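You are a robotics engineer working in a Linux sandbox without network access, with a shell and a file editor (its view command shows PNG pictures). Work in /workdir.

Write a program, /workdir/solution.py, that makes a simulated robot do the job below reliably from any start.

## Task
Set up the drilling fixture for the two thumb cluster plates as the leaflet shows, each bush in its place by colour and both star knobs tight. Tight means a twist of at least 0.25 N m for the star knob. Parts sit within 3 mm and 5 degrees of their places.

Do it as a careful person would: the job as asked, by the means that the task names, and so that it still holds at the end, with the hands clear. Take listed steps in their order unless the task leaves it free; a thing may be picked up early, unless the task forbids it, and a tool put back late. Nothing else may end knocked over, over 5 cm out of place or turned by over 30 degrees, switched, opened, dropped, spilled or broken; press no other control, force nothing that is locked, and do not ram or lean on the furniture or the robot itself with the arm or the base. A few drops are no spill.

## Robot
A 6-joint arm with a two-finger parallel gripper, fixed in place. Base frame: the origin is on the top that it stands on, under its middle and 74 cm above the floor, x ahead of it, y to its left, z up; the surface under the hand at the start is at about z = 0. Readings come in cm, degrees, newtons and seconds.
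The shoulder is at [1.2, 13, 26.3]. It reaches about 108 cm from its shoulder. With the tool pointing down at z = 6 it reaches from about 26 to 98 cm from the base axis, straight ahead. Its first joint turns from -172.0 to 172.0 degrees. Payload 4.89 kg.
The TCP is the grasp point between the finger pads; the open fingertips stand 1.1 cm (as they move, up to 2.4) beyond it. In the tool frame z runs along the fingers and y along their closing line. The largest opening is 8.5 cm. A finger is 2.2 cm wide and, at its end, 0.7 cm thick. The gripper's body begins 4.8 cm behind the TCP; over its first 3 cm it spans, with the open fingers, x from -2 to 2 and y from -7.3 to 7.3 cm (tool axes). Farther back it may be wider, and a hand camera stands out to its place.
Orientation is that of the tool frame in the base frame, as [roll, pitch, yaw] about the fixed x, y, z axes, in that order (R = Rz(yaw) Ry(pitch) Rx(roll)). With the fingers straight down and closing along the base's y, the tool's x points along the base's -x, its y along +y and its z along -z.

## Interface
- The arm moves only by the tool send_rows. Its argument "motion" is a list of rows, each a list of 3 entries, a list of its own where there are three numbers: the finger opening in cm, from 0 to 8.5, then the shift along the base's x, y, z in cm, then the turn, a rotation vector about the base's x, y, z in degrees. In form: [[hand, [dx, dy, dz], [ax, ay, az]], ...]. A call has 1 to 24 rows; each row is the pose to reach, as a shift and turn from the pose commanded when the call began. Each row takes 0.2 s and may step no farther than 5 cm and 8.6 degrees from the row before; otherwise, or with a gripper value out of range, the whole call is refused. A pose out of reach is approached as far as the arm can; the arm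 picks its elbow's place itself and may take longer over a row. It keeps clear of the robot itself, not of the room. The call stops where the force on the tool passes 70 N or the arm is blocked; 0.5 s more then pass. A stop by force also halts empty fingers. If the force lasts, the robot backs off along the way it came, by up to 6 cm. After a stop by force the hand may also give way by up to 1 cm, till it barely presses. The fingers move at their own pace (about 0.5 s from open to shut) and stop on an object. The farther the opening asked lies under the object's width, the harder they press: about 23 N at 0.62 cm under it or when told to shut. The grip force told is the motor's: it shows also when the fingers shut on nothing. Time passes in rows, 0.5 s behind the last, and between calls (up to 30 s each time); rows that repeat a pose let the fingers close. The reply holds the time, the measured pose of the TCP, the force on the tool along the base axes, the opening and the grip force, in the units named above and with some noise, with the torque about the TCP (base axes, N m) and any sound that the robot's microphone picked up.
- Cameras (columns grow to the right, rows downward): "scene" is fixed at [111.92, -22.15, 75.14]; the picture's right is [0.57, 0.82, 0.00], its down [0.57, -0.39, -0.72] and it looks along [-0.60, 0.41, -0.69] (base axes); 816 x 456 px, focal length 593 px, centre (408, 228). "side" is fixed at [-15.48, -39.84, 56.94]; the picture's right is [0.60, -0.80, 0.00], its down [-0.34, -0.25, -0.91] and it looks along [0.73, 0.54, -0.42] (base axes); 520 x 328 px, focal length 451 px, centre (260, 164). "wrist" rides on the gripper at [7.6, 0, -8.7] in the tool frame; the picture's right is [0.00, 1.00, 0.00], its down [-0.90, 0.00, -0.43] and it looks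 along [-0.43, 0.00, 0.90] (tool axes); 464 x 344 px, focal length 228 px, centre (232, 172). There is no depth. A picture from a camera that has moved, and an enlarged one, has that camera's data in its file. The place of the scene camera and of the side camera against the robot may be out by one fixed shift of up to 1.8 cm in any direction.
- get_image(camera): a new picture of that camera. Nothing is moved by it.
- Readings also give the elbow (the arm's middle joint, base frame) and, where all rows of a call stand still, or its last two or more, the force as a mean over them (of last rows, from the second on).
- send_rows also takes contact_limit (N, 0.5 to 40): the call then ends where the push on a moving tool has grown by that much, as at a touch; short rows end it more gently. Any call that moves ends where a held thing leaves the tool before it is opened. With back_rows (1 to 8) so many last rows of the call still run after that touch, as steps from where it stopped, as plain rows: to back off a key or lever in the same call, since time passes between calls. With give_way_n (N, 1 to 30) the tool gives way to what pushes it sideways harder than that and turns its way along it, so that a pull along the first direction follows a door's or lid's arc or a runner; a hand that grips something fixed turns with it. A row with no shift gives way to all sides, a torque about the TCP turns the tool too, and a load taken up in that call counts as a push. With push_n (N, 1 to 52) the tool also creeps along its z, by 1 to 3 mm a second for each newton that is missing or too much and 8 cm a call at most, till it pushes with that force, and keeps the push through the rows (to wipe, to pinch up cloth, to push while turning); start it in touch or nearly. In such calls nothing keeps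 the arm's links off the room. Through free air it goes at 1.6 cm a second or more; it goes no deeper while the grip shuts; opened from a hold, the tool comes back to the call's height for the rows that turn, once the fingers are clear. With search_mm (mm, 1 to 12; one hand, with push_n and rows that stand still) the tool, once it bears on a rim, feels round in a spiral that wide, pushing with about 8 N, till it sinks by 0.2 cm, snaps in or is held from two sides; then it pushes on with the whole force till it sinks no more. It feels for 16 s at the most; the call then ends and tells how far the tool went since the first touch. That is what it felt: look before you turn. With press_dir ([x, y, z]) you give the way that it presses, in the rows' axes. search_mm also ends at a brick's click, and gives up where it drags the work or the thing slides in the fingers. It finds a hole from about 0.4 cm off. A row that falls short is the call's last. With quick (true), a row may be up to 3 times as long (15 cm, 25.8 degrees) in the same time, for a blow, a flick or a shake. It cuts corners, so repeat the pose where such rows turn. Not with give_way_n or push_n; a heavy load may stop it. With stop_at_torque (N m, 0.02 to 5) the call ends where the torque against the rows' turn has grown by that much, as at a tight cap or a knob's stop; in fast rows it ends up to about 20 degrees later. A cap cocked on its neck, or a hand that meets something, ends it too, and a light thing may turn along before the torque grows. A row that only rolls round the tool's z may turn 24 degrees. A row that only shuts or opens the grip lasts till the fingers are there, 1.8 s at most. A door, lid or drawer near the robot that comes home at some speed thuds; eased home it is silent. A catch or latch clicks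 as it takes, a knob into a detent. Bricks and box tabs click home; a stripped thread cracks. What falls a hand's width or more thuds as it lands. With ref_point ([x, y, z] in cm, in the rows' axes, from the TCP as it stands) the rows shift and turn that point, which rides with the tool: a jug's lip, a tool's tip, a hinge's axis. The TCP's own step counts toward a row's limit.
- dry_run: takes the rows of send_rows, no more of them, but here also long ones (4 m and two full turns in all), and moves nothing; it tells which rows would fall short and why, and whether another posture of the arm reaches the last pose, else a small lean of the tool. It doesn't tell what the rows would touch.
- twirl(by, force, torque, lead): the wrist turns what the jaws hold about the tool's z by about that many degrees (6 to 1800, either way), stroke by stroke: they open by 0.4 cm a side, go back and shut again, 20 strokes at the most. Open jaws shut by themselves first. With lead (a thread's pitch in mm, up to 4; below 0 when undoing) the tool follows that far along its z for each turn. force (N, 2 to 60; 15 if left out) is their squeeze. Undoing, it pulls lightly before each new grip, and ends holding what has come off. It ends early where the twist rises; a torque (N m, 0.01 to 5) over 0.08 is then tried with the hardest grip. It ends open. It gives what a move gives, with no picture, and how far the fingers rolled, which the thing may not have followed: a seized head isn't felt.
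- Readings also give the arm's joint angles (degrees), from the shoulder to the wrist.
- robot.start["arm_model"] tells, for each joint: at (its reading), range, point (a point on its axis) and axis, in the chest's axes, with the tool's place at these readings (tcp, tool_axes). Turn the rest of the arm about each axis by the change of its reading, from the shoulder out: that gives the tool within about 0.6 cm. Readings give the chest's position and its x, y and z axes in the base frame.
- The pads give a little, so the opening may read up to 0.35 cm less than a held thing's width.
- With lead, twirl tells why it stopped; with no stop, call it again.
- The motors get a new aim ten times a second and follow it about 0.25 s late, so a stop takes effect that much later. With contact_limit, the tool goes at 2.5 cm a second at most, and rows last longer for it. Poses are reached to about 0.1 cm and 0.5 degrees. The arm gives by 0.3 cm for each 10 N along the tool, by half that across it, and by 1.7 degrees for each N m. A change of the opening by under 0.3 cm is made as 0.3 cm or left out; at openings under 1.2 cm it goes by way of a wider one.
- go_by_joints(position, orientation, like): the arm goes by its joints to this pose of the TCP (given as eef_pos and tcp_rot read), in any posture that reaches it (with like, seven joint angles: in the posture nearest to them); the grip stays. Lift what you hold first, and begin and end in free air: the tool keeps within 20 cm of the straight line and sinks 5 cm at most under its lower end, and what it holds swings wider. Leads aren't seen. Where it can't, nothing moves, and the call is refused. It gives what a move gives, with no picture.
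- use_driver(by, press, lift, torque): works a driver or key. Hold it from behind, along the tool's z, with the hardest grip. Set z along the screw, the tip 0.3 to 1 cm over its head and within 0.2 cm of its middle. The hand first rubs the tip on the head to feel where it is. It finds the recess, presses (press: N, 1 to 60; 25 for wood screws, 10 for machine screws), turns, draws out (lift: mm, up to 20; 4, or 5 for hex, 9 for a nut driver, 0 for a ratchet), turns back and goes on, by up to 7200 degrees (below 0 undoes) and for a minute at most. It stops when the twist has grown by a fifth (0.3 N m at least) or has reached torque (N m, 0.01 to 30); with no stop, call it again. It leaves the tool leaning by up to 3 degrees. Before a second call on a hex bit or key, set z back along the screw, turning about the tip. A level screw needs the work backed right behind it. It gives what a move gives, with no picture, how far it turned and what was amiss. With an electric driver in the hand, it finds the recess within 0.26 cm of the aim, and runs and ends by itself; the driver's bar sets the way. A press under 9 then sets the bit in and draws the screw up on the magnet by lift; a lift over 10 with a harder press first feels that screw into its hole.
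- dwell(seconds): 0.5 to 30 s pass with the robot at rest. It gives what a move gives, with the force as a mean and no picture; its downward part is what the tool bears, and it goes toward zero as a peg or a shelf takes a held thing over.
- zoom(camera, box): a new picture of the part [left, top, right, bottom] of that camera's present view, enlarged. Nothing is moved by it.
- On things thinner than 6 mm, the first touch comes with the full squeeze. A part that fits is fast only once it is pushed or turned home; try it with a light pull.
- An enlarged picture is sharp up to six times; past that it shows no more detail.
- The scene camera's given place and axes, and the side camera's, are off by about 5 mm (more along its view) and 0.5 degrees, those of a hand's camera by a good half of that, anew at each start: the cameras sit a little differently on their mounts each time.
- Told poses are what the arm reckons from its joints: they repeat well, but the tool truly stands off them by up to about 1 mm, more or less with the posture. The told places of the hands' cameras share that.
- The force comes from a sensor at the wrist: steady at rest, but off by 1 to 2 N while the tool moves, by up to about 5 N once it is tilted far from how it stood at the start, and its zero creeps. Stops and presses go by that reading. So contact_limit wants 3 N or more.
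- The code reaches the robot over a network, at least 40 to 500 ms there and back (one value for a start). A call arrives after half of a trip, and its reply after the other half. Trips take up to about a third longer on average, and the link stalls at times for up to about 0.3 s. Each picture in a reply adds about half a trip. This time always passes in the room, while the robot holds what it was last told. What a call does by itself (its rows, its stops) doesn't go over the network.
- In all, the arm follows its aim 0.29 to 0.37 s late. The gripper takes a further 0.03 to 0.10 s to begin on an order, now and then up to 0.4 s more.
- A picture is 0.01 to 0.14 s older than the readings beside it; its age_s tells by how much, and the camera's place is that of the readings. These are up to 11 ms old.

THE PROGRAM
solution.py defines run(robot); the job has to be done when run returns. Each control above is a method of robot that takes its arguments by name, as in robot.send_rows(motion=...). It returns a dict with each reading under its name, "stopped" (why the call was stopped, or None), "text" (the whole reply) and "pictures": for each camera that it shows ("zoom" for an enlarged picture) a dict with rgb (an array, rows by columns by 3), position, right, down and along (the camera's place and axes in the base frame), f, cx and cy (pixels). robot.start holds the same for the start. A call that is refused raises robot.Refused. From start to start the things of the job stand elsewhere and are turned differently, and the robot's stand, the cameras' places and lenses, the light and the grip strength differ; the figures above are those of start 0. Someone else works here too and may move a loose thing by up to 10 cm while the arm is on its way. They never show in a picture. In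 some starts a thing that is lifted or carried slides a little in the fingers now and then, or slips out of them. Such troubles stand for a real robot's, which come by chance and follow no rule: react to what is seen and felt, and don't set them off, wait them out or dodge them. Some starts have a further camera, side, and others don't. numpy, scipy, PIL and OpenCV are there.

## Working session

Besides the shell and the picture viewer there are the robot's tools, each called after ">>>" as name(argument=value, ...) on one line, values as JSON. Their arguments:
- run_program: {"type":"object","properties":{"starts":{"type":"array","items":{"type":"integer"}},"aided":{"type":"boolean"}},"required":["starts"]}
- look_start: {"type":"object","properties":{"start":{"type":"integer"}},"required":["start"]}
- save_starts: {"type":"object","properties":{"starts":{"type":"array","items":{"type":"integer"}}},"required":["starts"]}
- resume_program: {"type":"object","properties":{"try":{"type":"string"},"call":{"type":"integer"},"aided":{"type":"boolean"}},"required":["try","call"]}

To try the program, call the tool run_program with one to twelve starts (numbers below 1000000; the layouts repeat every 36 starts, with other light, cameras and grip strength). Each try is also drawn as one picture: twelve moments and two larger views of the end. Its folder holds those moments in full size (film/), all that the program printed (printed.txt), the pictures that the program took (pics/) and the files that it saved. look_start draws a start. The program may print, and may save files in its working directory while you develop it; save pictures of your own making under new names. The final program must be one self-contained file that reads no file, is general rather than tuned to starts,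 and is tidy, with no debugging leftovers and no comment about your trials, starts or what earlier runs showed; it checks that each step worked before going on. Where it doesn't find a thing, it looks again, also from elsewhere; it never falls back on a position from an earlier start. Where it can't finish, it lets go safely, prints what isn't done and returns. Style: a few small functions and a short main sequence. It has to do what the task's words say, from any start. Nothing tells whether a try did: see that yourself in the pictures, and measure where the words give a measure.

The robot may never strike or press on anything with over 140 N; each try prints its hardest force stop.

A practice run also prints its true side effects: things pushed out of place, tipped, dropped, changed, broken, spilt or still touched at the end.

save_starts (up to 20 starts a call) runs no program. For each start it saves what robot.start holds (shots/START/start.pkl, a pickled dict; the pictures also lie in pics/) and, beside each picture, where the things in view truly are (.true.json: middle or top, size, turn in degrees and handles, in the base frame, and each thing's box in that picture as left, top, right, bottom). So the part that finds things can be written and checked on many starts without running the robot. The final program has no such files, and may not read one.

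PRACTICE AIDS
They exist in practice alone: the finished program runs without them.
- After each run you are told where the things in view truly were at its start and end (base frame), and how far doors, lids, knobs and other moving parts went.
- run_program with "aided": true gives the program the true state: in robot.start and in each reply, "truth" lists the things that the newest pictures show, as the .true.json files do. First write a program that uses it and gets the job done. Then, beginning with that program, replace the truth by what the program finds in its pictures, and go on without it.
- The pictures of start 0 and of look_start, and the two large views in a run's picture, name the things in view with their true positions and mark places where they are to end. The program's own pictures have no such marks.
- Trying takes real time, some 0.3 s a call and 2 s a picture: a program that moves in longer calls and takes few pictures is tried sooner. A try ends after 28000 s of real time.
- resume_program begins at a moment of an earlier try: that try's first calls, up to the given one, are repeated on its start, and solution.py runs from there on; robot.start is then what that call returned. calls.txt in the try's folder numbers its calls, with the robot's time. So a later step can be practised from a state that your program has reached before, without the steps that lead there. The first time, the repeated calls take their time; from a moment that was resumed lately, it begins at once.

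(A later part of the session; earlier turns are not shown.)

```bash
cd /workdir/dev; cat p1_arm.py p2_pic.py p3_parts.py
```

```text
"""Sets up the drilling fixture for the two thumb cluster plates, as its leaflet shows.

Lengths are in cm, angles in degrees, poses are 4x4 matrices. The fixture's frame has x along
the base, y toward the leaflet and z = 0 on the bench. A part's frame lies under its middle.
"""
import heapq
from functools import cache
from itertools import islice, product

import cv2
import numpy as np
from scipy.ndimage import map_coordinates
from scipy.optimize import least_squares
from scipy.spatial import cKDTree
from scipy.spatial.transform import Rotation


class Trouble(Exception):
    """A step did not work."""


# ---------------------------------------------------------------- geometry

def frame(x=0.0, y=0.0, z=0.0, yaw=0.0, pitch=0.0):
    a, b = np.radians([yaw, pitch])
    ca, sa, cb, sb = np.cos(a), np.sin(a), np.cos(b), np.sin(b)
    return np.array([[ca * cb, -sa, ca * sb, x], [sa * cb, ca, sa * sb, y],
                     [-sb, 0, cb, z], [0, 0, 0, 1.0]])


def twist(shift, turn):
    pose = np.eye(4)
    pose[:3, :3] = Rotation.from_rotvec(turn, degrees=True).as_matrix()
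    pose[:3, 3] = shift
    return pose


def turn_of(pose):
    return Rotation.from_matrix(pose[:3, :3]).as_rotvec(degrees=True)


def inv(pose):
    return np.linalg.inv(pose)


def apply(pose, points):
    return np.asarray(points, float) @ pose[:3, :3].T + pose[:3, 3]


def raised(pose, height):
    return frame(z=height) @ pose


def at_height(pose, z):
    return raised(pose, z - pose[2, 3])


def length(vectors):
    return np.linalg.norm(vectors, axis=-1)


def unit(vectors):
    return vectors / np.maximum(length(vectors), 1e-9)[..., None]


def wrap(angle, period=360.0):
    return (angle + period / 2) % period - period / 2


def bearing(vector):
    return np.degrees(np.arctan2(vector[1], vector[0]))


def apart(a, b):
    return length(a[:2, 3] - b[:2, 3])


def tilt_of(pose):
    return np.degrees(np.arccos(np.clip(pose[2, 2], -1, 1)))


# ---------------------------------------------------------------- the arm

DOWN = np.diag([-1.0, 1.0, -1.0, 1.0])
SHOULDER = np.array([6.0, 0.0, 26.3])
UPPER_ARM, FOREARM, WRIST_ASIDE, WRIST_LINK, HAND_LENGTH = 42.5, 39.2, 13.35, 10.0, 24.2
CAMERA_MOUNT = np.array([[0, -0.9028, -0.4301, 7.644], [1, 0, 0, 0.0],
                         [0, -0.4301, 0.9028, -8.6], [0, 0, 0, 1]])
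MAX_OPENING = 8.5


def tip_reach(opening):
    """How far the fingertips stand beyond the TCP."""
    return np.interp(opening, [0, 1, 2, 3, 4, 5.6, 7, 8.5],
                     [2.39, 2.42, 2.41, 2.36, 2.23, 1.97, 1.61, 1.09])


def posture(tool):
    """The arm's heading, its stretch from shoulder to wrist, and the last joint's angle."""
    wrist = tool[:3, 3] - HAND_LENGTH * tool[:3, 2] - SHOULDER
    aside = np.degrees(np.arcsin(min(1.0, WRIST_ASIDE / length(wrist[:2]))))
    heading = bearing(wrist) - aside
    ahead, left = frame(yaw=heading)[:3, :2].T
    link = unit(np.cross(left, tool[:3, 2]))
    joint = wrist + WRIST_LINK * link
    roll = bearing([tool[:3, 1] @ np.cross(tool[:3, 2], link), -tool[:3, 1] @ link])
    return heading, np.hypot(joint @ ahead, joint[2]), roll


def in_reach(tool, spare=0.5):
    _, stretch, roll = posture(tool)
    return 14.8 < stretch < UPPER_ARM + FOREARM - spare and abs(roll) < 170


def coordinates(tool):
    """Position, lean and yaw; the yaw is counted on so that the last joint stays in range."""
    axis = np.cross([0, 0, -1.0], tool[:3, 2])
    lean = unit(axis) * tilt_of(tool @ DOWN)
    yaw = bearing((twist(np.zeros(3), -lean) @ tool @ DOWN)[:, 0])
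    heading, _, roll = posture(tool)
    return np.r_[tool[:3, 3], lean, heading - roll + wrap(yaw - heading + roll)]


def from_coordinates(c):
    return twist(c[:3], c[3:6]) @ frame(yaw=c[6]) @ DOWN


def is_same(a, b):
    return length(a[:3, 3] - b[:3, 3]) < 0.15 and length(turn_of(a @ inv(b))) < 0.5


def rows_through(poses, step, turn=8.2):
    """Poses at most one row apart, from the first of these through the others."""
    rows = []
    for a, b in zip(poses, poses[1:]):
        a, b = coordinates(a), coordinates(b)
        d = b - a
        count = max(1, int(np.ceil(max(length(d[:3]) / step, length(d[3:]) / turn))))
        rows += [from_coordinates(a + d * (i + 1) / count) for i in range(count)]
    return rows


class Arm:
    """Moves the arm by absolute poses, and keeps its latest readings and what it holds."""

    def __init__(self, robot):
        self.robot, self.load = robot, None
        self.read(robot.start)
        self.opening = min(MAX_OPENING, self.width)

    def read(self, reply):
        turn = Rotation.from_euler("xyz", reply["tcp_rot"], degrees=True)
        self.pose = twist(reply["eef_pos"], turn.as_rotvec(degrees=True))
        self.width, self.text = reply["gripper_width"], reply.get("text", "")
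        return reply.get("stopped")

    def motion(self, poses):
        return [[float(self.opening), (p[:3, 3] - self.pose[:3, 3]).tolist(),
                 turn_of(p @ inv(self.pose)).tolist()] for p in poses]

    def send(self, rows, **options):
        return self.read(self.robot.send_rows(motion=self.motion(rows), **options))

    def glide(self, goal, step, **options):
        """Goes straight to a pose; returns why it stopped on the way, if it did."""
        for _ in range(8):
            rows = rows_through([self.pose, goal], step)
            batch = rows[:20] if len(rows) > 22 else rows + rows[-1:]
            stopped = self.send(batch, **options)
            if stopped or "out of reach" in self.text:
                return stopped or "out of reach"
            if len(rows) <= 22:
                return None
        return "no headway"

    def move(self, goal, step=4.8):
        stopped = self.glide(goal, step)
        if stopped:
            raise Trouble(f"a move was stopped ({stopped})")

    def grip(self, opening):
        self.opening = min(MAX_OPENING, opening)
        self.send([self.pose] * 2)

    def can_follow(self, *poses):
        """Asks the robot whether it gets through these poses."""
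        rows = rows_through([self.pose, *poses], 60.0, 60.0)
        try:
            return "fall short" not in self.robot.dry_run(motion=self.motion(rows))["text"]
        except self.robot.Refused:
            return False

# ---------------------------------------------------------------- pictures

FOCAL, PICTURE = 227.5, np.array([464, 344])
CLEAR_ROWS = 205            # above this row the open fingers hide nothing


def sample(image, pixels):
    return cv2.remap(image, pixels.astype(np.float32), None, cv2.INTER_LINEAR,
                     borderMode=cv2.BORDER_REPLICATE)


class Picture:
    """A picture of the hand camera, with the tool's pose and opening at that moment."""

    def __init__(self, data, opening, mount_error):
        self.rgb = data["rgb"].astype(np.float32)
        self.smooth = cv2.GaussianBlur(np.sqrt(self.rgb), (0, 0), 0.9)
        self.grain = 0.04 + 2.5 * np.median(length(self.smooth[::4, 1::4] - self.smooth[::4, ::4]))
        self.focal, self.centre = data["f"], np.array([data["cx"], data["cy"]]) - 0.5
        axes = Rotation.from_matrix(np.array([data["right"], data["down"], data["along"]]).T)
        self.told = twist(data["position"], axes.as_rotvec(degrees=True))
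        self.tool = self.told @ inv(CAMERA_MOUNT)
        self.opening = opening
        self.correct(mount_error)

    def correct(self, mount_error):
        self.camera = self.told @ mount_error
        self.eye, self.to_camera = self.camera[:3, 3], inv(self.camera)

    def pixels(self, points):
        v = apply(self.to_camera, points)
        return v[..., :2] / np.maximum(v[..., 2:], 1e-3) * self.focal + self.centre

    def inside(self, pixels, margin=1):
        size = np.array(self.rgb.shape[1::-1])
        return ((pixels >= margin) & (pixels <= size - 1 - margin)).all(-1)

    def shifted(self, point, z):
        """The point at height z that is seen where this one is."""
        return self.eye + (point - self.eye) * (z - self.eye[2]) / (point[2] - self.eye[2])

    def colours(self, points):
        return sample(self.rgb, self.pixels(points).reshape(-1, points.shape[-2], 2)).reshape(points.shape)


class Camera:
    """The hand camera, with the error of its mount and the bench's colour in this light."""

    def __init__(self, arm):
        self.arm, self.error, self.bench = arm, np.eye(4), None

    def take(self, *box):
        reply = self.arm.robot.zoom(camera="wrist", box=[float(side) for side in box])
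        return Picture(reply["pictures"]["zoom"], self.arm.width, self.error)

    def ahead(self):
        return self.take(94, 0, 370, CLEAR_ROWS)

    def wide(self):
        return [self.take(0, 0, 276, CLEAR_ROWS), self.take(188, 0, 464, CLEAR_ROWS)]

    def close_up(self, kind, pose):
        """A picture that is enlarged to this part and a margin round it."""
        points = apply(inv(self.arm.pose @ CAMERA_MOUNT @ self.error) @ pose, kind.hull)
        pixels = points[:, :2] / points[:, 2:] * FOCAL + PICTURE / 2
        size = (np.ptp(pixels, axis=0) + 3.0 * FOCAL / points[:, 2].mean()) / PICTURE
        half = PICTURE / 2 * np.clip(size.max(), 0.25, 1)
        middle = np.clip((pixels.min(0) + pixels.max(0)) / 2, half, PICTURE - half)
        return self.take(*(middle - half), *(middle + half))


def viewpoint(point, distance, yaw, lean):
    """The tool's pose from which the camera has this point amid its clear rows."""
    tool = frame(yaw=yaw, pitch=lean) @ DOWN
    sight = unit(np.array([0, (CLEAR_ROWS - PICTURE[1]) / 2 / FOCAL, 1]))
    return frame(*(point - apply(tool @ CAMERA_MOUNT, distance * sight))) @ tool


def bench_colour(pictures):
    """The logarithm of the blue bench's colour in this light."""
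    c = np.log(np.vstack([p.rgb[::3, ::3].reshape(-1, 3) for p in pictures]) + 4)
    blue = c[:, 2] - c[:, 0]
    return np.median(c[(blue > 0.22) & (blue < 0.9) & (c[:, 1] > 3.8)], axis=0)


def colour_classes(rgb, bench):
    """How well each colour fits each class, from 0 to 1; the bench serves as the reference."""
    def over(value, limit, soft):
        return np.clip((value - limit) / soft + 0.5, 0, 1)
    red, green, blue = np.moveaxis(np.log(rgb + 4) - bench, -1, 0)
    warm = (red - blue) / (bench[2] - bench[0])         # 0 on the bench, 1 on neutral grey
    olive = green - (red + blue) / 2
    neutral = 1 - over(warm, 1.55, 0.3)
    dark = neutral * np.maximum(over(warm, 0.28, 0.2) * over(-green, 0.36, 0.2),
                                over(-green, 0.85, 0.3))
    coloured = (1 - neutral) * (1 - over(-green, 1.7, 0.4))
    yellow = coloured * over(olive, 0.115, 0.05)
    crimson = coloured * over(-olive, 0.17, 0.1)
    grey = neutral * over(warm, 0.48, 0.25) * (1 - dark)
    return {"dark": dark, "grey": grey, "yellow": yellow, "red": crimson,
            "gold": np.maximum(yellow, over(warm, 1.15, 0.2) * over(green, 0.3, 0.2)),
            "wood": np.clip(coloured - yellow - crimson, 0, 1),
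            "bench": np.clip(neutral - dark - grey, 0, 1)}


class TopView:
    """Pictures laid flat on a level plane, and sorted into colour classes."""

    def __init__(self, pictures, bench, centre, size, scale):
        self.pictures, self.pose, self.scale = pictures, centre, scale
        self.size = np.round(np.array(size) * scale).astype(int)
        points = self.points(np.stack(np.meshgrid(*map(np.arange, self.size)), -1))
        self.rgb = np.zeros(points.shape, np.float32)
        self.source = np.full(points.shape[:2], -1)
        steepest = np.full(points.shape[:2], 0.55)
        for i, picture in enumerate(pictures):
            steep = unit(picture.eye - points)[..., 2]
            take = picture.inside(picture.pixels(points)) & (steep > steepest)
            self.rgb[take] = picture.colours(points)[take]
            self.source[take], steepest[take] = i, steep[take]
        self.seen = (self.source >= 0).astype(np.float32)
        classes = colour_classes(cv2.GaussianBlur(self.rgb, (0, 0), 0.7), bench)
        self.classes = {name: (c * self.seen).astype(np.float32) for name, c in classes.items()}

    def points(self, cells):
        xy = (np.asarray(cells) - (self.size - 1) / 2) / self.scale
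        return apply(self.pose, np.concatenate([xy, np.zeros_like(xy[..., :1])], -1))

    def cells(self, points):
        return apply(inv(self.pose), points)[..., :2] * self.scale + (self.size - 1) / 2


    def share(self, colour, point, radius):
        """How much of the surroundings of this point has this colour."""
        spots = self.cells(point + np.c_[ring(radius), np.zeros(len(ring(radius)))])
        return float(sample(self.classes[colour], spots[None]).mean())

    def shows(self, points):
        cells = self.cells(points)
        return bool(((cells > 0) & (cells < self.size - 1)).all() and sample(self.seen, cells[None]).all())

    def picture_at(self, point):
        column, row = np.round(self.cells(point)).astype(int)
        return self.pictures[self.source[row, column]] if self.shows(point[None]) else None

# ---------------------------------------------------------------- the parts

def ring(radius, x=0.0, y=0.0):
    angles = np.linspace(0, 2 * np.pi, 48 if np.max(radius) > 0.7 else 24, endpoint=False)
    return np.c_[x + radius * np.cos(angles), y + radius * np.sin(angles)]


def oblong(long, wide, corner, x=0.0, y=0.0, spacing=0.25):
    """The outline of a rectangle with round corners, anticlockwise."""
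    points = []
    for i, (sx, sy) in enumerate([(1, 1), (-1, 1), (-1, -1), (1, -1)]):
        angles = np.radians(90 * i + np.linspace(0, 90, 5))
        points += list(np.c_[sx * (long / 2 - corner) + corner * np.cos(angles),
                             sy * (wide / 2 - corner) + corner * np.sin(angles)])
    points = np.array(points + points[:1])
    run = np.r_[0, np.cumsum(length(np.diff(points, axis=0)))]
    at = np.linspace(0, run[-1], int(run[-1] / spacing), endpoint=False)
    return np.c_[x + np.interp(at, run, points[:, 0]), y + np.interp(at, run, points[:, 1])]


def star():
    angles = np.arange(0, 360, 3.0)
    radius = np.interp(abs(wrap(angles, 60)), [9, 12, 15, 18, 21, 24, 30],
                       [2.0, 1.965, 1.865, 1.755, 1.686, 1.641, 1.611])
    return radius[:, None] * np.c_[np.cos(np.radians(angles)), np.sin(np.radians(angles))]


def surface(solids, spacing=0.35):
    """Points all over the walls and tops of some upright prisms."""
    points = []
    for outline, bottom, top in solids:
        for z in np.linspace(bottom, top, int((top - bottom) / 0.6) + 2):
            points += [(x, y, z) for x, y in outline]
        polygon = outline.astype(np.float32)
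        grid = product(*(np.arange(a, b, spacing) for a, b in zip(outline.min(0), outline.max(0))))
        points += [(x, y, top) for x, y in grid if cv2.pointPolygonTest(polygon, (x, y), False) > 0]
    return np.array(points)


def sheet(corner, side, other_side, spacing=0.7):
    """Points all over a parallelogram."""
    u, v = (np.linspace(0, 1, int(length(np.array(s)) / spacing) + 2) for s in (side, other_side))
    return corner + np.array(list(product(u, v))) @ np.array([side, other_side])


class Kind:
    """A kind of part: stacked prisms (outline, bottom, top) and the holes in its top face.

    order: the order of its symmetry about z, 0 for a round part
    sides: how it can be gripped: the fingers' turn, their opening, the side's half length
    flank: the heights between which the pads should bear
    rests: its other ways of lying, as its tilt and its turn about its own axis
    """

    def __init__(self, name, colour, solids, holes, order, sides=(), flank=None, rests=()):
        self.name, self.colour, self.solids, self.holes = name, colour, solids, holes
        self.order, self.sides, self.flank, self.rests = order, sides, flank, rests
        self.height = solids[-1][2]
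        self.middle = np.array([0, 0, self.height / 2])
        self.outline = max((s[0] for s in solids), key=lambda o: length(o).max())
        self.half, self.radius = self.outline.max(0), length(self.outline).max()
        self.hull = np.vstack([np.c_[o, np.full(len(o), z)] for o, *zs in solids for z in zs])
        self.skin = surface(solids)
        self.marks = [(hole, self.height) for hole in holes]
        self.core = np.array([(0.75 * x, 0.75 * y, (bottom + top) / 2) for outline, bottom, top in solids
                              for x, y in outline[::len(outline) // 8]])


class Part:
    """A part at a pose, and the share of its edges that a picture showed there."""

    def __init__(self, kind, pose, share=1.0):
        self.kind, self.pose, self.share = kind, pose, share
        self.middle = apply(pose, kind.middle)
        self.span = np.ptp(apply(pose, kind.hull)[:, 2])


def stance(kind, spot, support, yaw, rest=(0, 0)):
    """The pose of a part that rests at this height, with its middle over the spot."""
    pose = frame(yaw=yaw, pitch=rest[0]) @ frame(yaw=rest[1])
    low = apply(pose, kind.hull)[:, 2].min() if rest[0] else 0
    return frame(*(spot[:2] - apply(pose, kind.middle)[:2]), support - low) @ pose


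PIN_HOLES = [(-5.6, 1.4), (5.4, -1.3)]
GOLD_HOLES = [(-3.6, -1.3), (3.0, 1.3)]
BLACK_HOLES = [(-1.4, 1.3), (0.8, -1.3)]
KEY_HOLES = [(-3.5, 1.0), (-1.4, -0.9), (0.8, 1.0), (3.0, -0.9), (5.5, 1.2)]
STUDS = [(-9.8, 0.0), (9.8, 0.0)]
RACK_SPOTS = list(product((-6, -2, 2, 6), (-2.2, 2.2)))
BASE_TOP, STUD_TOP, PIN_TOP, PITCH_MM = 1.7, 6.8, 5.2, 1.25
KNOB_TORQUE = 0.4

BASE = Kind("fixture base", "grey", [(oblong(27.2, 9.6, 0.5), 0, BASE_TOP)],
            [ring(0.53, *p) for p in PIN_HOLES], 1)
BASE.marks += [(ring(0.31, *p), STUD_TOP) for p in STUDS]
BASE.skin = surface(BASE.solids + [(ring(0.4, *p), BASE_TOP, STUD_TOP) for p in STUDS]
                    + [(oblong(1.5, 3.2, 0.1, x, 0), BASE_TOP, 4.9) for x in (-12.4, 12.4)]
                    + [(ring(0.7, *p), BASE_TOP, 2.3) for p in product((-12.3, 12.3), (-3.6, 3.6))])
RACK = Kind("rack", "wood", [(oblong(16.0, 8.4, 0.5), 0, 1.4)], [], 2)
PLATE_STAND = surface([(oblong(1.2, 9.0, 0.1, x, 0), -1.4, 0) for x in (-4.5, 4.5)])

LONG_SIDES = [(0, 5.6, 7), (180, 5.6, 7)]
PIN = Kind("locating pin", "grey", [(ring(0.5), 0.15, 4.3), (ring(0.35), 4.79, 4.8)], [],
           0, [(0, 1.0, 0)], (2.6, 4.2), [(90, 0)])
BOARD = Kind("backing board", "wood", [(oblong(15.6, 5.6, 0.05), 0, 0.9)],
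             [ring(0.54, *p) for p in PIN_HOLES], 1, LONG_SIDES, (0, 0.9))
PLATE = Kind("thumb cluster plate", "grey", [(oblong(15.6, 5.6, 0.8), 0, 0.3)],
             [ring(0.54, *p) for p in PIN_HOLES] + [oblong(1.4, 1.4, 0.02, *p) for p in KEY_HOLES],
             1, LONG_SIDES, (-0.25, 0.3))
TEMPLATE = Kind("drill template", "red", [(oblong(15.6, 5.6, 0.4), 0, 1.0)],
                [ring(0.54, *p) for p in PIN_HOLES]
                + [ring(0.62, *p) for p in GOLD_HOLES + BLACK_HOLES], 1, LONG_SIDES, (0, 1.0))
BUSH_BODY = [(ring(0.56), 0.1, 1.0), (ring(0.975), 1.0, 1.9)]
BUSH_GRIP = 0, [(0, 1.95, 0)], (0.85, 1.9), [(63, 0), (90, 0), (180, 0)]
GOLD_BUSH = Kind("gold bush", "gold", BUSH_BODY, [ring(0.39)], *BUSH_GRIP)
BLACK_BUSH = Kind("black bush", "dark", BUSH_BODY, [ring(0.29)], *BUSH_GRIP)
STRAP = Kind("clamp strap", "dark", [(oblong(6.4, 2.2, 0.3, spacing=0.2), 0, 1.0)], [ring(0.49)],
             2, [(0, 2.2, 2.8), (90, 6.4, 0.8)], (0, 1.0), [(90, 90)])
WASHER = Kind("clamp washer", "grey", [(ring(1.115), 0, 0.4)], [ring(0.485)],
              0, [(0, 2.25, 0)], (-0.2, 0.4))
KNOB = Kind("star knob", "yellow", [(ring(1.1), 0, 1.3), (star(), 1.3, 2.6)], [],
            6, [(0, 3.75, 0.72), (30, 4.0, 0.3)], (1.2, 2.6), [(59, 30), (90, 30), (180, 0)])
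KINDS = [TEMPLATE, BOARD, PLATE, KNOB, STRAP, GOLD_BUSH, BLACK_BUSH, WASHER, PIN]
FOOT_ON_RACK = {PIN: 0.6, GOLD_BUSH: 0.6, BLACK_BUSH: 0.6, WASHER: 2.0}

# The leaflet's steps: the part, the places, its foot's height there, and the height of the
# pin, stud or rim that its foot meets on the way down.
LEAFLET = [(PIN, PIN_HOLES, 0.4, 1.8),
           (BOARD, [(0, 0)], 1.8, PIN_TOP),
           (PLATE, [(0, 0)], 2.7, PIN_TOP),
           (PLATE, [(0, 0)], 3.0, PIN_TOP),
           (TEMPLATE, [(0, 0)], 3.3, PIN_TOP),
           (GOLD_BUSH, GOLD_HOLES, 3.4, 4.3),
           (BLACK_BUSH, BLACK_HOLES, 3.4, 4.3),
           (STRAP, STUDS, 4.3, STUD_TOP),
           (WASHER, STUDS, 5.3, STUD_TOP),
           (KNOB, STUDS, 5.7, STUD_TOP)]
```

```bash
cd /workdir/dev; cat p4_see.py p5_bench.py
```

```text
# ---------------------------------------------------------------- finding parts in pictures

def silhouette(kind, yaw, scale):
    """A filter that weighs a part's top face against a band around it."""
    half = int((kind.radius + 1.0) * scale)
    face, whole = np.zeros((2, 2 * half + 1, 2 * half + 1), np.uint8)

    def draw(image, outline, value):
        cells = outline @ frame(yaw=yaw)[:2, :2].T * scale + half
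        cv2.fillPoly(image, [np.round(cells * 16).astype(np.int32)], value, shift=4)
    draw(whole, kind.outline, 1)
    draw(face, kind.outline, 1)
    for hole in kind.holes:
        draw(face, hole, 0)
    distance = cv2.distanceTransform(1 - whole, cv2.DIST_L2, 5) / scale
    band = (distance > 0.15) & (distance < 0.8)
    face = cv2.erode(face, np.ones((2, 2), np.uint8))
    return (face / face.sum()).astype(np.float32), (band / band.sum()).astype(np.float32)


def sightings(view, kind, least=0.45):
    """Places in a top view that look like this part, as (score, pose), the best first."""
    mask = view.classes[kind.colour]
    period = {0: 1, 1: 180, 2: 180, 6: 60}[kind.order]
    yaws = np.arange(0, period, 4 if kind.radius > 5 else 10)
    best, best_yaw = np.zeros_like(mask), np.zeros_like(mask)
    for yaw in yaws:
        face, band = silhouette(kind, yaw, view.scale)
        score = cv2.filter2D(mask, -1, face - band, borderType=cv2.BORDER_CONSTANT)
        best_yaw[score > best] = yaw
        best = np.maximum(best, score)
    found = []
    while best.max() > least and len(found) < 12:
        row, column = np.unravel_index(best.argmax(), best.shape)
        pose = view.pose @ frame(yaw=best_yaw[row, column])
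        pose[:3, 3] = view.points([column, row])
        found.append((float(best.max()), pose, view.pictures[max(view.source[row, column], 0)]))
        cv2.circle(best, (int(column), int(row)), int((kind.half[1] + 0.9) * view.scale), 0, -1)
    return found


def finger_boxes(opening):
    """Boxes (low corner, high corner) round the finger on the tool's +y side, and the palm."""
    y, tip = opening / 2, tip_reach(opening)
    return np.array([[(-1.1, y, tip - 3.8), (1.1, y + 0.7, tip)],
                     [(-0.8, y + 0.7, tip - 3.8), (0.8, y + 1.35, tip - 0.7)],
                     [(-1.5, y, tip - 6.2), (1.5, y + 3.1, tip - 3.5)],
                     [(-1.95, 0, -9.0), (1.95, 6.3 + opening / 8.5, tip - 6.2)]])


def behind_fingers(picture, points):
    eye, points = apply(inv(picture.tool), picture.eye), apply(inv(picture.tool), points)
    points[:, 1] = abs(points[:, 1])
    boxes = finger_boxes(picture.opening)[:3] + np.array([-0.15, 0.15])[:, None]
    along = (boxes[None] - eye) / (points - eye + 1e-9)[:, None, None]
    enter, leave = along.min(2).max(2), along.max(2).min(2)
    return ((enter < leave) & (enter < 1) & (leave > 0)).any(1)


def visible_edges(kind, pose, picture):
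    """Points on the part's edges that this picture shows, with the edges' directions there."""
    eye = apply(inv(pose), picture.eye)
    points, tangents = [], []

    def add(outline, z, shown=slice(None)):
        along = unit(np.roll(outline, -1, 0) - np.roll(outline, 1, 0))
        points.append(np.c_[outline, np.full(len(outline), z)][shown])
        tangents.append(np.c_[along, np.zeros(len(along))][shown])
    for outline, bottom, top in kind.solids:
        along = np.roll(outline, -1, 0) - np.roll(outline, 1, 0)
        facing = (unit(along[:, ::-1] * [1, -1]) * (eye[:2] - outline)).sum(1)
        wall = facing / length(eye) * (top - bottom) > 0.12
        if kind is not PIN or top == kind.height:
            add(outline, top, (facing > 0) | (eye[2] > top))
        add(outline, bottom, wall | (eye[2] < bottom))
        if kind.order == 0 and wall.any():
            aside = np.degrees(np.arccos(min(1.0, outline[0, 0] / length(eye[:2]))))
            for side, z in product((-aside, aside), np.arange(bottom + 0.1, top, 0.15)):
                points.append([apply(frame(yaw=bearing(eye) + side), [outline[0, 0], 0, z])])
                tangents.append([[0, 0, 1.0]])
    for outline, z in kind.marks:
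        add(outline, z, np.full(len(outline), eye[2] > z))
    points, tangents = np.vstack(points), np.vstack(tangents)
    shown = ~behind_fingers(picture, apply(pose, points))
    rays = points[:, None] + unit(eye - points)[:, None] * np.arange(0.1, 4, 0.12)[:, None]
    for outline, bottom, top in kind.solids if len(kind.solids) > 1 else []:
        within = length(rays[..., :2]) < length(outline).min() - 0.03
        shown &= ~(within & (rays[..., 2] > bottom) & (rays[..., 2] < top)).any(1)
    return points[shown], tangents[shown]


def across(picture, points, tangents):
    """The directions in the picture that are square to these edges."""
    return unit(picture.pixels(points + 0.01 * tangents) - picture.pixels(points))[:, ::-1] * [1, -1]


def best_shift(kind, pose, pictures, span):
    """The level shift, span at most, that lays most of the part's edges on those in the pictures."""
    grid = np.linspace(-span, span, 17)
    shifts = np.array(list(product(grid, grid, [0])))
    votes = np.zeros(len(shifts))
    for picture in pictures:
        points, tangents = visible_edges(kind, pose, picture)
        if len(points):
            points = apply(pose, points)
            pixels = picture.pixels(points + shifts[:, None])
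            width = max(1.0, span / 8 * picture.focal / length(points - picture.eye).mean())
            side = width * across(picture, points, tangents @ pose[:3, :3].T)
            contrast = length(sample(picture.smooth, pixels + side) - sample(picture.smooth, pixels - side))
            votes += (contrast / (contrast + 6 * picture.grain)).sum(1)
    return shifts[np.argmax(votes * (1 - 0.02 * length(shifts) / span))]


def nearest_edges(picture, points, tangents, span):
    """For each point: the picture's edge beside it, its normal and its weight (nan: unseen)."""
    pixels, normals = picture.pixels(points), across(picture, points, tangents)
    reach = max(2.5, span * picture.focal / length(points - picture.eye).mean())
    steps = np.arange(-np.ceil(reach) - 1, np.ceil(reach) + 1.1, 0.5)
    lines = pixels[:, None] + steps[:, None] * normals[:, None]
    profile = np.stack([map_coordinates(picture.smooth[..., c], lines.T[::-1], order=1).T
                        for c in range(3)], -1)
    slope, steps = length(profile[:, 2:] - profile[:, :-2]), steps[1:-1]
    peak = (slope[:, 1:-1] >= slope[:, :-2]) & (slope[:, 1:-1] > slope[:, 2:])
    merit = peak * np.sqrt(slope[:, 1:-1]) * np.exp(-0.7 * (steps[1:-1] / reach) ** 2)
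    row, at = np.arange(len(points)), merit.argmax(1) + 1
    before, strength, after = slope[row, at - 1], slope[row, at], slope[row, at + 1]
    offset = steps[at] + 0.25 * (before - after) / np.minimum(before - 2 * strength + after, -1e-6)
    weight = np.clip((strength - picture.grain) / (2 * picture.grain), 0, 1) * peak[row, at - 1]
    weight[~picture.inside(pixels, 3)] = np.nan
    return pixels + offset[:, None] * normals, normals, weight


LYING = (1, 1, 0, 0, 0, 10)             # how freely a fit may shift (cm) and turn (degrees)
FREE = (0.5, 0.5, 0.5, 6, 6, 6)


def fit(kind, pose, pictures, freedom=LYING, span=0.4, mount_freedom=(0,) * 6):
    """Moves a part, about its middle and along the base's axes, till its edges lie on those in
    the pictures. Returns its pose and the share of its edges that were found there."""
    if span > 0.25:
        pose = frame(*best_shift(kind, pose, pictures, span)) @ pose
    centre = frame(*apply(pose, kind.middle))
    mount = inv(pictures[0].told) @ pictures[0].camera
    spread = np.r_[freedom, mount_freedom].astype(float)
    free = np.flatnonzero(spread)

    def settle(x):
        change = np.zeros(12)
        change[free] = x * spread[free]
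        for picture in pictures if any(mount_freedom) else []:
            picture.correct(mount @ twist(change[6:9], change[9:]))
        return centre @ twist(change[:3], change[3:6]) @ inv(centre) @ pose

    def misses(x, seen):
        moved = settle(x)
        return np.concatenate([((p.pixels(apply(moved, points)) - edges) * normals).sum(1)
                               for p, points, edges, normals, _ in seen])
    x, share = np.zeros(len(free)), 0.0
    for span in np.geomspace(max(0.12, span / 2), 0.04, 6):
        moved, seen = settle(x), []
        for p in pictures:
            points, tangents = visible_edges(kind, moved, p)
            if len(points):
                seen.append((p, points, *nearest_edges(
                    p, apply(moved, points), tangents @ moved[:3, :3].T, span)))
        weights = np.concatenate([s[4] for s in seen] + [[]])
        if np.isfinite(weights).sum() < 12:
            return pose, 0.0
        pixel = length(centre[:3, 3] - pictures[0].eye) / pictures[0].focal
        miss = misses(x, seen)
        slopes = np.array([misses(x + 1e-3 * e, seen) - miss for e in np.eye(len(x))]).T / 1e-3
        step = np.zeros(len(x))
        for soft in np.array([0.8, 0.5, 0.3, 0.3]) * max(span / pixel, 2.0):
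            w = np.nan_to_num(weights) / (1 + ((miss + slopes @ step) / soft) ** 2) ** 2
            w *= (pixel / 0.05) ** 2 / max(1.0, len(w) / 100)
            step = -np.linalg.solve(slopes.T @ (w[:, None] * slopes) + 0.05 * np.eye(len(x)),
                                    slopes.T @ (w * miss) + 0.05 * x)
        x = x + step
        share = np.nanmean(weights * (abs(miss + slopes @ step) < max(1.0, 0.035 / pixel)))
    return settle(x), share



class Evidence:
    """What a picture has to say for a kind of part: edges by their direction, and colour."""

    def __init__(self, picture, kind, bench):
        self.picture, self.kind = picture, kind
        dx, dy = (cv2.Sobel(picture.smooth, -1, *order) / 8 for order in ((1, 0), (0, 1)))
        slopes = np.array([length(dx * np.cos(a) + dy * np.sin(a)) for a in np.arange(8) * np.pi / 8])
        slopes = np.maximum(0, slopes - np.roll(slopes, 4, 0)).astype(np.float32)
        self.edges = slopes / (slopes + 2 * picture.grain)
        self.colour = colour_classes(cv2.GaussianBlur(picture.rgb, (0, 0), 1), bench)[kind.colour]

    @cache
    def maps(self, slack):
        """The edges, widened by so many pixels, with the colour as the last map."""
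        disc = cv2.getStructuringElement(cv2.MORPH_ELLIPSE, (2 * slack + 1,) * 2)
        wide = [cv2.GaussianBlur(cv2.dilate(edges, disc), (0, 0), slack / 2) for edges in self.edges]
        return np.pad(wide + [self.colour], ((0, 0), (1, 1), (1, 1)), constant_values=0.15)

    def votes(self, pose, moves, slack):
        """How well the part would fit the picture after each of these moves from a pose."""
        picture, maps = self.picture, self.maps(slack)
        points, tangents = visible_edges(self.kind, pose, picture)
        if len(points) < 12:
            return np.zeros(len(moves))
        some = np.linspace(0, len(points) - 1, 70).astype(int)
        points = apply(pose, np.vstack([points[some], self.kind.core]))
        normals = across(picture, points[:70], tangents[some] @ pose[:3, :3].T)
        layers = np.r_[np.round(bearing(normals.T) / 22.5).astype(int) % 8, [8] * len(self.kind.core)]
        x, y, z = np.moveaxis((picture.to_camera @ moves)[:, :3] @ np.c_[points, np.ones(len(points))].T, 1, 0)
        columns, rows = (np.clip(v / z * picture.focal + centre + 1.5, 0, size - 1).astype(int)
                         for v, centre, size in zip((x, y), picture.centre, maps.shape[:0:-1]))
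        found = maps[layers, rows, columns]
        return found[:, :70].mean(1) + 0.25 * found[:, 70:].mean(1)


def moves_about(point, changes):
    """For each row of shift and turn about a point, the matrix that makes it."""
    moves = np.tile(np.eye(4), (len(changes), 1, 1))
    moves[:, :3, :3] = Rotation.from_rotvec(changes[:, 3:], degrees=True).as_matrix()
    moves[:, :3, 3] = point + changes[:, :3] - moves[:, :3, :3] @ point
    return moves


def rough_poses(kind, evidence, supports, count=12):
    """The likeliest poses of a part that rests, in any of its ways, on one of these points."""
    origin, found = supports.mean(0), []
    moves = moves_about(origin, np.c_[supports - origin, np.zeros_like(supports)])
    for rest in [(0, 0), *kind.rests]:
        period = 360 if rest[0] % 180 else 360 // (kind.order or 360)
        for yaw in range(0, period, 6 if kind.radius > 5 else 12):
            pose = stance(kind, origin, origin[2], yaw, rest)
            votes = sum(e.votes(pose, moves, 5 if kind.radius > 5 else 2) for e in evidence)
            found += [(votes[i], moves[i] @ pose) for i in np.argsort(-votes)[:20]]
    poses = []
    for _, pose in sorted(found, key=lambda item: -item[0]):
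        if len(poses) < count and not any(is_alike(kind, pose, other) for other in poses):
            poses.append(pose)
    return poses


def is_alike(kind, a, b):
    turn = length(turn_of(inv(a) @ b)) if kind.order == 1 else tilt_of(inv(a) @ b)
    return length(apply(a, kind.middle) - apply(b, kind.middle)) < 0.5 + kind.radius / 4 and turn < 22


def refine(kind, pose, evidence, may_tilt):
    """Improves a rough pose by ever narrower random trials, and then by a fit to the edges."""
    random, long = np.random.default_rng(0), kind.radius > 5
    spread = np.array([0.25, 0.25, 0.4, 14 * may_tilt, 14 * may_tilt, 8]) * np.repeat([1 + 1.5 * long, 1 - long / 3], 3)
    for slack in (5, 5, 5, 4, 4, 3, 3, 2, 2, 1) if long else (3, 3, 2, 2, 2, 1, 1):
        changes, middle = random.normal(0, spread, (500, 6)), apply(pose, kind.middle)
        votes = sum(e.votes(pose, moves_about(middle, changes), slack) for e in evidence)
        best = changes[np.argsort(-votes)[:20]]
        pose, spread = moves_about(middle, best.mean(0)[None])[0] @ pose, 0.3 * spread + 0.7 * best.std(0)
    freedom = (0.3, 0.3, 0.3, 5 * may_tilt, 5 * may_tilt, 5)
    pose, share = fit(kind, pose, [e.picture for e in evidence], freedom, 0.2)
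    votes = np.mean([e.votes(pose, np.eye(4)[None], 1) for e in evidence])
    return Part(kind, pose, share), share / 2 + votes - 0.05 * may_tilt


# ---------------------------------------------------------------- what stands on the bench

VIEW_HEIGHT = 1.2
WORK_AREA = np.array([(-40.0, -36.0), (42.0, 34.0)])
ROBOT_BODY = surface([(oblong(26.0, 34.7, 0.1, 2.5, -4.15, 0.6), 6.5, 10),
                      (ring(10.0, *SHOULDER[:2]), 10, 34)], 1.0)
EASEL_HALF, EASEL_RISE = 21.2, np.array([0, 15.5, 27.0])
EASEL = np.vstack([sheet((-EASEL_HALF, 0, 0), (2 * EASEL_HALF, 0, 0), EASEL_RISE),
                   sheet((-60, 20, 0), (120, 0, 0), (0, 0, 60), 2.0)])
BEYOND_BENCH = sheet((49, -10, 0), (0, 50, 0), (0, 0, 28), 1.5)


def find_easel(view):
    """The middle of the leaflet's foot: paper behind it, bare bench before and beside it."""
    grid = np.stack(np.meshgrid(np.arange(-25, 25.01, 1 / view.scale),
                                np.arange(-5, 5.01, 1 / view.scale)), -1)
    best = (0.0, None)
    for yaw in range(-8, 9):
        u, v = np.moveaxis(grid @ frame(yaw=yaw)[:2, :2], -1, 0)
        paper = (abs(u) < EASEL_HALF) & (v > 0) & (v < 1.2)
        bare = (abs(u) < EASEL_HALF + 2) & (abs(v) < 1.2) & ~paper
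        score = sum(cv2.filter2D(view.classes[colour], -1, (mask / mask.sum()).astype(np.float32))
                    for colour, mask in (("grey", paper), ("bench", bare))) / 2
        score[:int(view.size[1] / 2 + 8 * view.scale)] = 0
        if score.max() > best[0]:
            cell = np.unravel_index(score.argmax(), score.shape)[::-1]
            best = score.max(), view.pose @ frame(*apply(inv(view.pose), view.points(cell)), yaw)
    return best[1] if best[0] > 0.7 else None


class Bench:
    """The fixture, the leaflet's easel, the rack, the plates' stand, and the parts.

    stray: the part that has last left the hand, at the pose where it is thought to be
    """

    def __init__(self, camera, fixture):
        self.camera, self.fixture = camera, fixture
        self.easel = self.rack = self.map = self.stray = None
        self.loose, self.fitted, self.slots = [], [], []

    def obstacles(self, without=None):
        parts = [p for p in self.loose + self.fitted + [self.stray] if p is not None and p is not without]
        points = [ROBOT_BODY, apply(self.fixture, BEYOND_BENCH), apply(self.fixture, BASE.skin)]
        points += [apply(self.easel, EASEL)] if self.easel is not None else []
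        points += [apply(self.rack, RACK.skin)] if self.rack is not None else []
        points += [apply(slot, PLATE_STAND) for slot in self.slots]
        return np.vstack(points + [apply(p.pose, p.kind.skin) for p in parts])

    def forget(self, part):
        self.loose, self.stray = [p for p in self.loose if p is not part], None

    def in_work_area(self, point, picture):
        """Whether a sighting lies on the bench, and not on the leaflet or the platform."""
        x, y, _ = apply(inv(self.fixture), point)
        ray = point + np.linspace(0, 0.7, 50)[:, None] * (picture.eye - point)
        u, v, z = apply(inv(self.easel), ray).T
        on_leaflet = (abs(u) < EASEL_HALF) & (v * EASEL_RISE[2] > z * EASEL_RISE[1])
        on_platform = (ray[:, 0] < 15.5) & (abs(ray[:, 1] + 4.2) < 17.4) & (ray[:, 2] < 10)
        return ((WORK_AREA[0] < (x, y)).all() and ((x, y) < WORK_AREA[1]).all()
                and not on_leaflet.any() and not on_platform.any())

    def on_rack(self, point):
        return self.rack is not None and covers(Part(RACK, self.rack), point)

    def supports(self, kind, point):
        """The heights at which a part's foot may be here."""
        if self.on_rack(point):
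            return [FOOT_ON_RACK.get(kind, RACK.height)]
        return [1.4, 0.0] if kind is PLATE else [0.0]

    def identify(self, kind, spot, picture):
        """The best pose for a part that was sighted at this spot, and how well it fits."""
        point, yaw = spot[:3, 3], bearing(spot[:, 0])
        turns = {1: (0, 180), 6: (0, 20, 40)}.get(kind.order, (0,))
        poses = [stance(kind, picture.shifted(point, z + kind.height), z, yaw + turn)
                 for z in self.supports(kind, point) for turn in turns]
        fits = [fit(kind, pose, [picture], span=0.6) for pose in poses]
        if max(share for _, share in fits) < 0.8:
            point = picture.shifted(point, kind.radius)
            fits += [fit(kind, stance(kind, point, 0, yaw, rest), [picture], span=0.6)
                     for rest in kind.rests for yaw in range(0, 360, 30)]
        return max(fits, key=lambda result: result[1] - 0.08 * (tilt_of(result[0]) > 10))

    def find_rack(self, view):
        guesses = [(at_height(spot, 0), picture) for _, spot, picture in sightings(view, RACK, 0.7)]
        guesses += [(self.rack, p) for p in view.pictures if self.rack is not None]
        for guess, picture in guesses:
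            pose, share = fit(RACK, guess, [picture], span=0.8)
            if share > 0.75:
                self.rack = pose
                return

    def standing_pins(self, view):
        for x, y in RACK_SPOTS if self.rack is not None else []:
            pin = Part(PIN, self.rack @ frame(x, y, FOOT_ON_RACK[PIN]))
            picture, top = view.picture_at(pin.middle), apply(pin.pose, [0, 0, PIN.height])
            if picture and view.share("grey", picture.shifted(top, VIEW_HEIGHT), 0.2) > 0.25:
                yield pin

    def sighted_parts(self, view, taken):
        """The parts in a top view that are none of those taken."""
        found = []

        def is_new(point):
            return not any(covers(part, point) for part in taken + found)
        for kind in KINDS[:-1]:
            for score, spot, picture in sightings(view, kind):
                point = spot[:3, 3]
                is_rack = kind is BOARD and self.on_rack(point)
                if is_new(point) and not is_rack and self.in_work_area(point, picture):
                    pose, share = self.identify(kind, spot, picture)
                    if score + share > 1.2:
                        found.append(Part(kind, pose, share))
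        return found + [pin for pin in self.standing_pins(view) if is_new(pin.middle)]

    def update(self, view):
        """Takes in what a top view shows, and returns the loose parts in it."""
        self.find_rack(view)
        found = self.sighted_parts(view, [Part(BASE, self.fixture)])
        self.loose = found + [old for old in self.loose
                              if not view.shows(apply(old.pose, old.kind.hull))
                              and not any(covers(new, old.middle) for new in found)]
        for part in found:
            on_stand = part.kind is PLATE and part.pose[2, 3] > 1
            if on_stand and len(self.slots) < 2 and all(apart(part.pose, s) > 7 for s in self.slots):
                self.slots.append(part.pose)
        return found

    def resting_points(self, kind, point):
        """Points all round this one, at the heights where something could bear such a part."""
        step = 0.6 if kind.radius > 5 else 0.3
        grid = np.array(list(product(np.arange(-10, 10.1, step), repeat=2))) + point[:2]
        known = self.obstacles(without=self.stray)
        known = known[(abs(known[:, :2] - point[:2]) < 19).all(1) & (known[:, 2] < 7)]
        heights = np.zeros((128, 128), np.float32)
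        np.maximum.at(heights, tuple(np.round((known[:, :2] - point[:2]) / 0.3).astype(int).T + 64), known[:, 2])
        cells = tuple(np.round((grid - point[:2]) / 0.3).astype(int).T + 64)
        levels = [cv2.dilate(heights, np.ones((size, size)))[cells] for size in (2, int(kind.radius / 0.2))]
        levels += [0 * levels[0], (levels[0] + levels[1]) / 2][:1 + (kind.radius > 3)]
        points = np.unique(np.vstack([np.c_[grid, z.round(1)] for z in levels]), axis=0)
        return points[~self.is_taken(kind, points + kind.middle)]

    def is_taken(self, kind, points):
        """Whether a known part of about this size has its middle there."""
        middles = [p.middle for p in self.loose + self.fitted if abs(p.kind.radius / kind.radius - 1) < 0.2]
        return (length(points[..., None, :] - np.reshape(middles, (-1, 3))) < 0.9).any(-1)

    def search(self, kind, point, pictures):
        """A part near this point that is none of those known, however it lies; or None."""
        evidence = [Evidence(picture, kind, self.camera.bench) for picture in pictures]
        poses = rough_poses(kind, evidence, self.resting_points(kind, point))
        results = [refine(kind, pose, evidence, may_tilt) for pose in poses for may_tilt in (False, True)]
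        results = [(part, merit) for part, merit in results if not self.is_taken(kind, part.middle)]
        part, merit = max(results, key=lambda result: result[1], default=(None, 0))
        return part if merit > 0.85 else None

    def odd_spots(self, kind):
        """Places in the map with something of this part's size that is not known."""
        count, _, stats, centres = cv2.connectedComponentsWithStats(
            (self.map.seen - self.map.classes["bench"] > 0.5).astype(np.uint8))
        areas = stats[:, cv2.CC_STAT_AREA] / self.map.scale ** 2 / (kind.half[0] * max(kind.half[1], kind.height))
        spots = self.map.points(centres[(areas > 0.8) & (areas < 10)])
        return [spot for spot in spots if self.in_work_area(spot, self.map.picture_at(spot) or self.map.pictures[0])
                and all(length((spot - part.middle)[:2]) > 2.5 for part in self.loose)]


def covers(part, point):
    """Whether a point lies within a part's outline, as seen from above."""
    offset = apply(inv(frame(*part.middle, bearing(part.pose[:, 0]))), point)[:2]
    return (abs(offset) < part.kind.half + 0.3).all()
```

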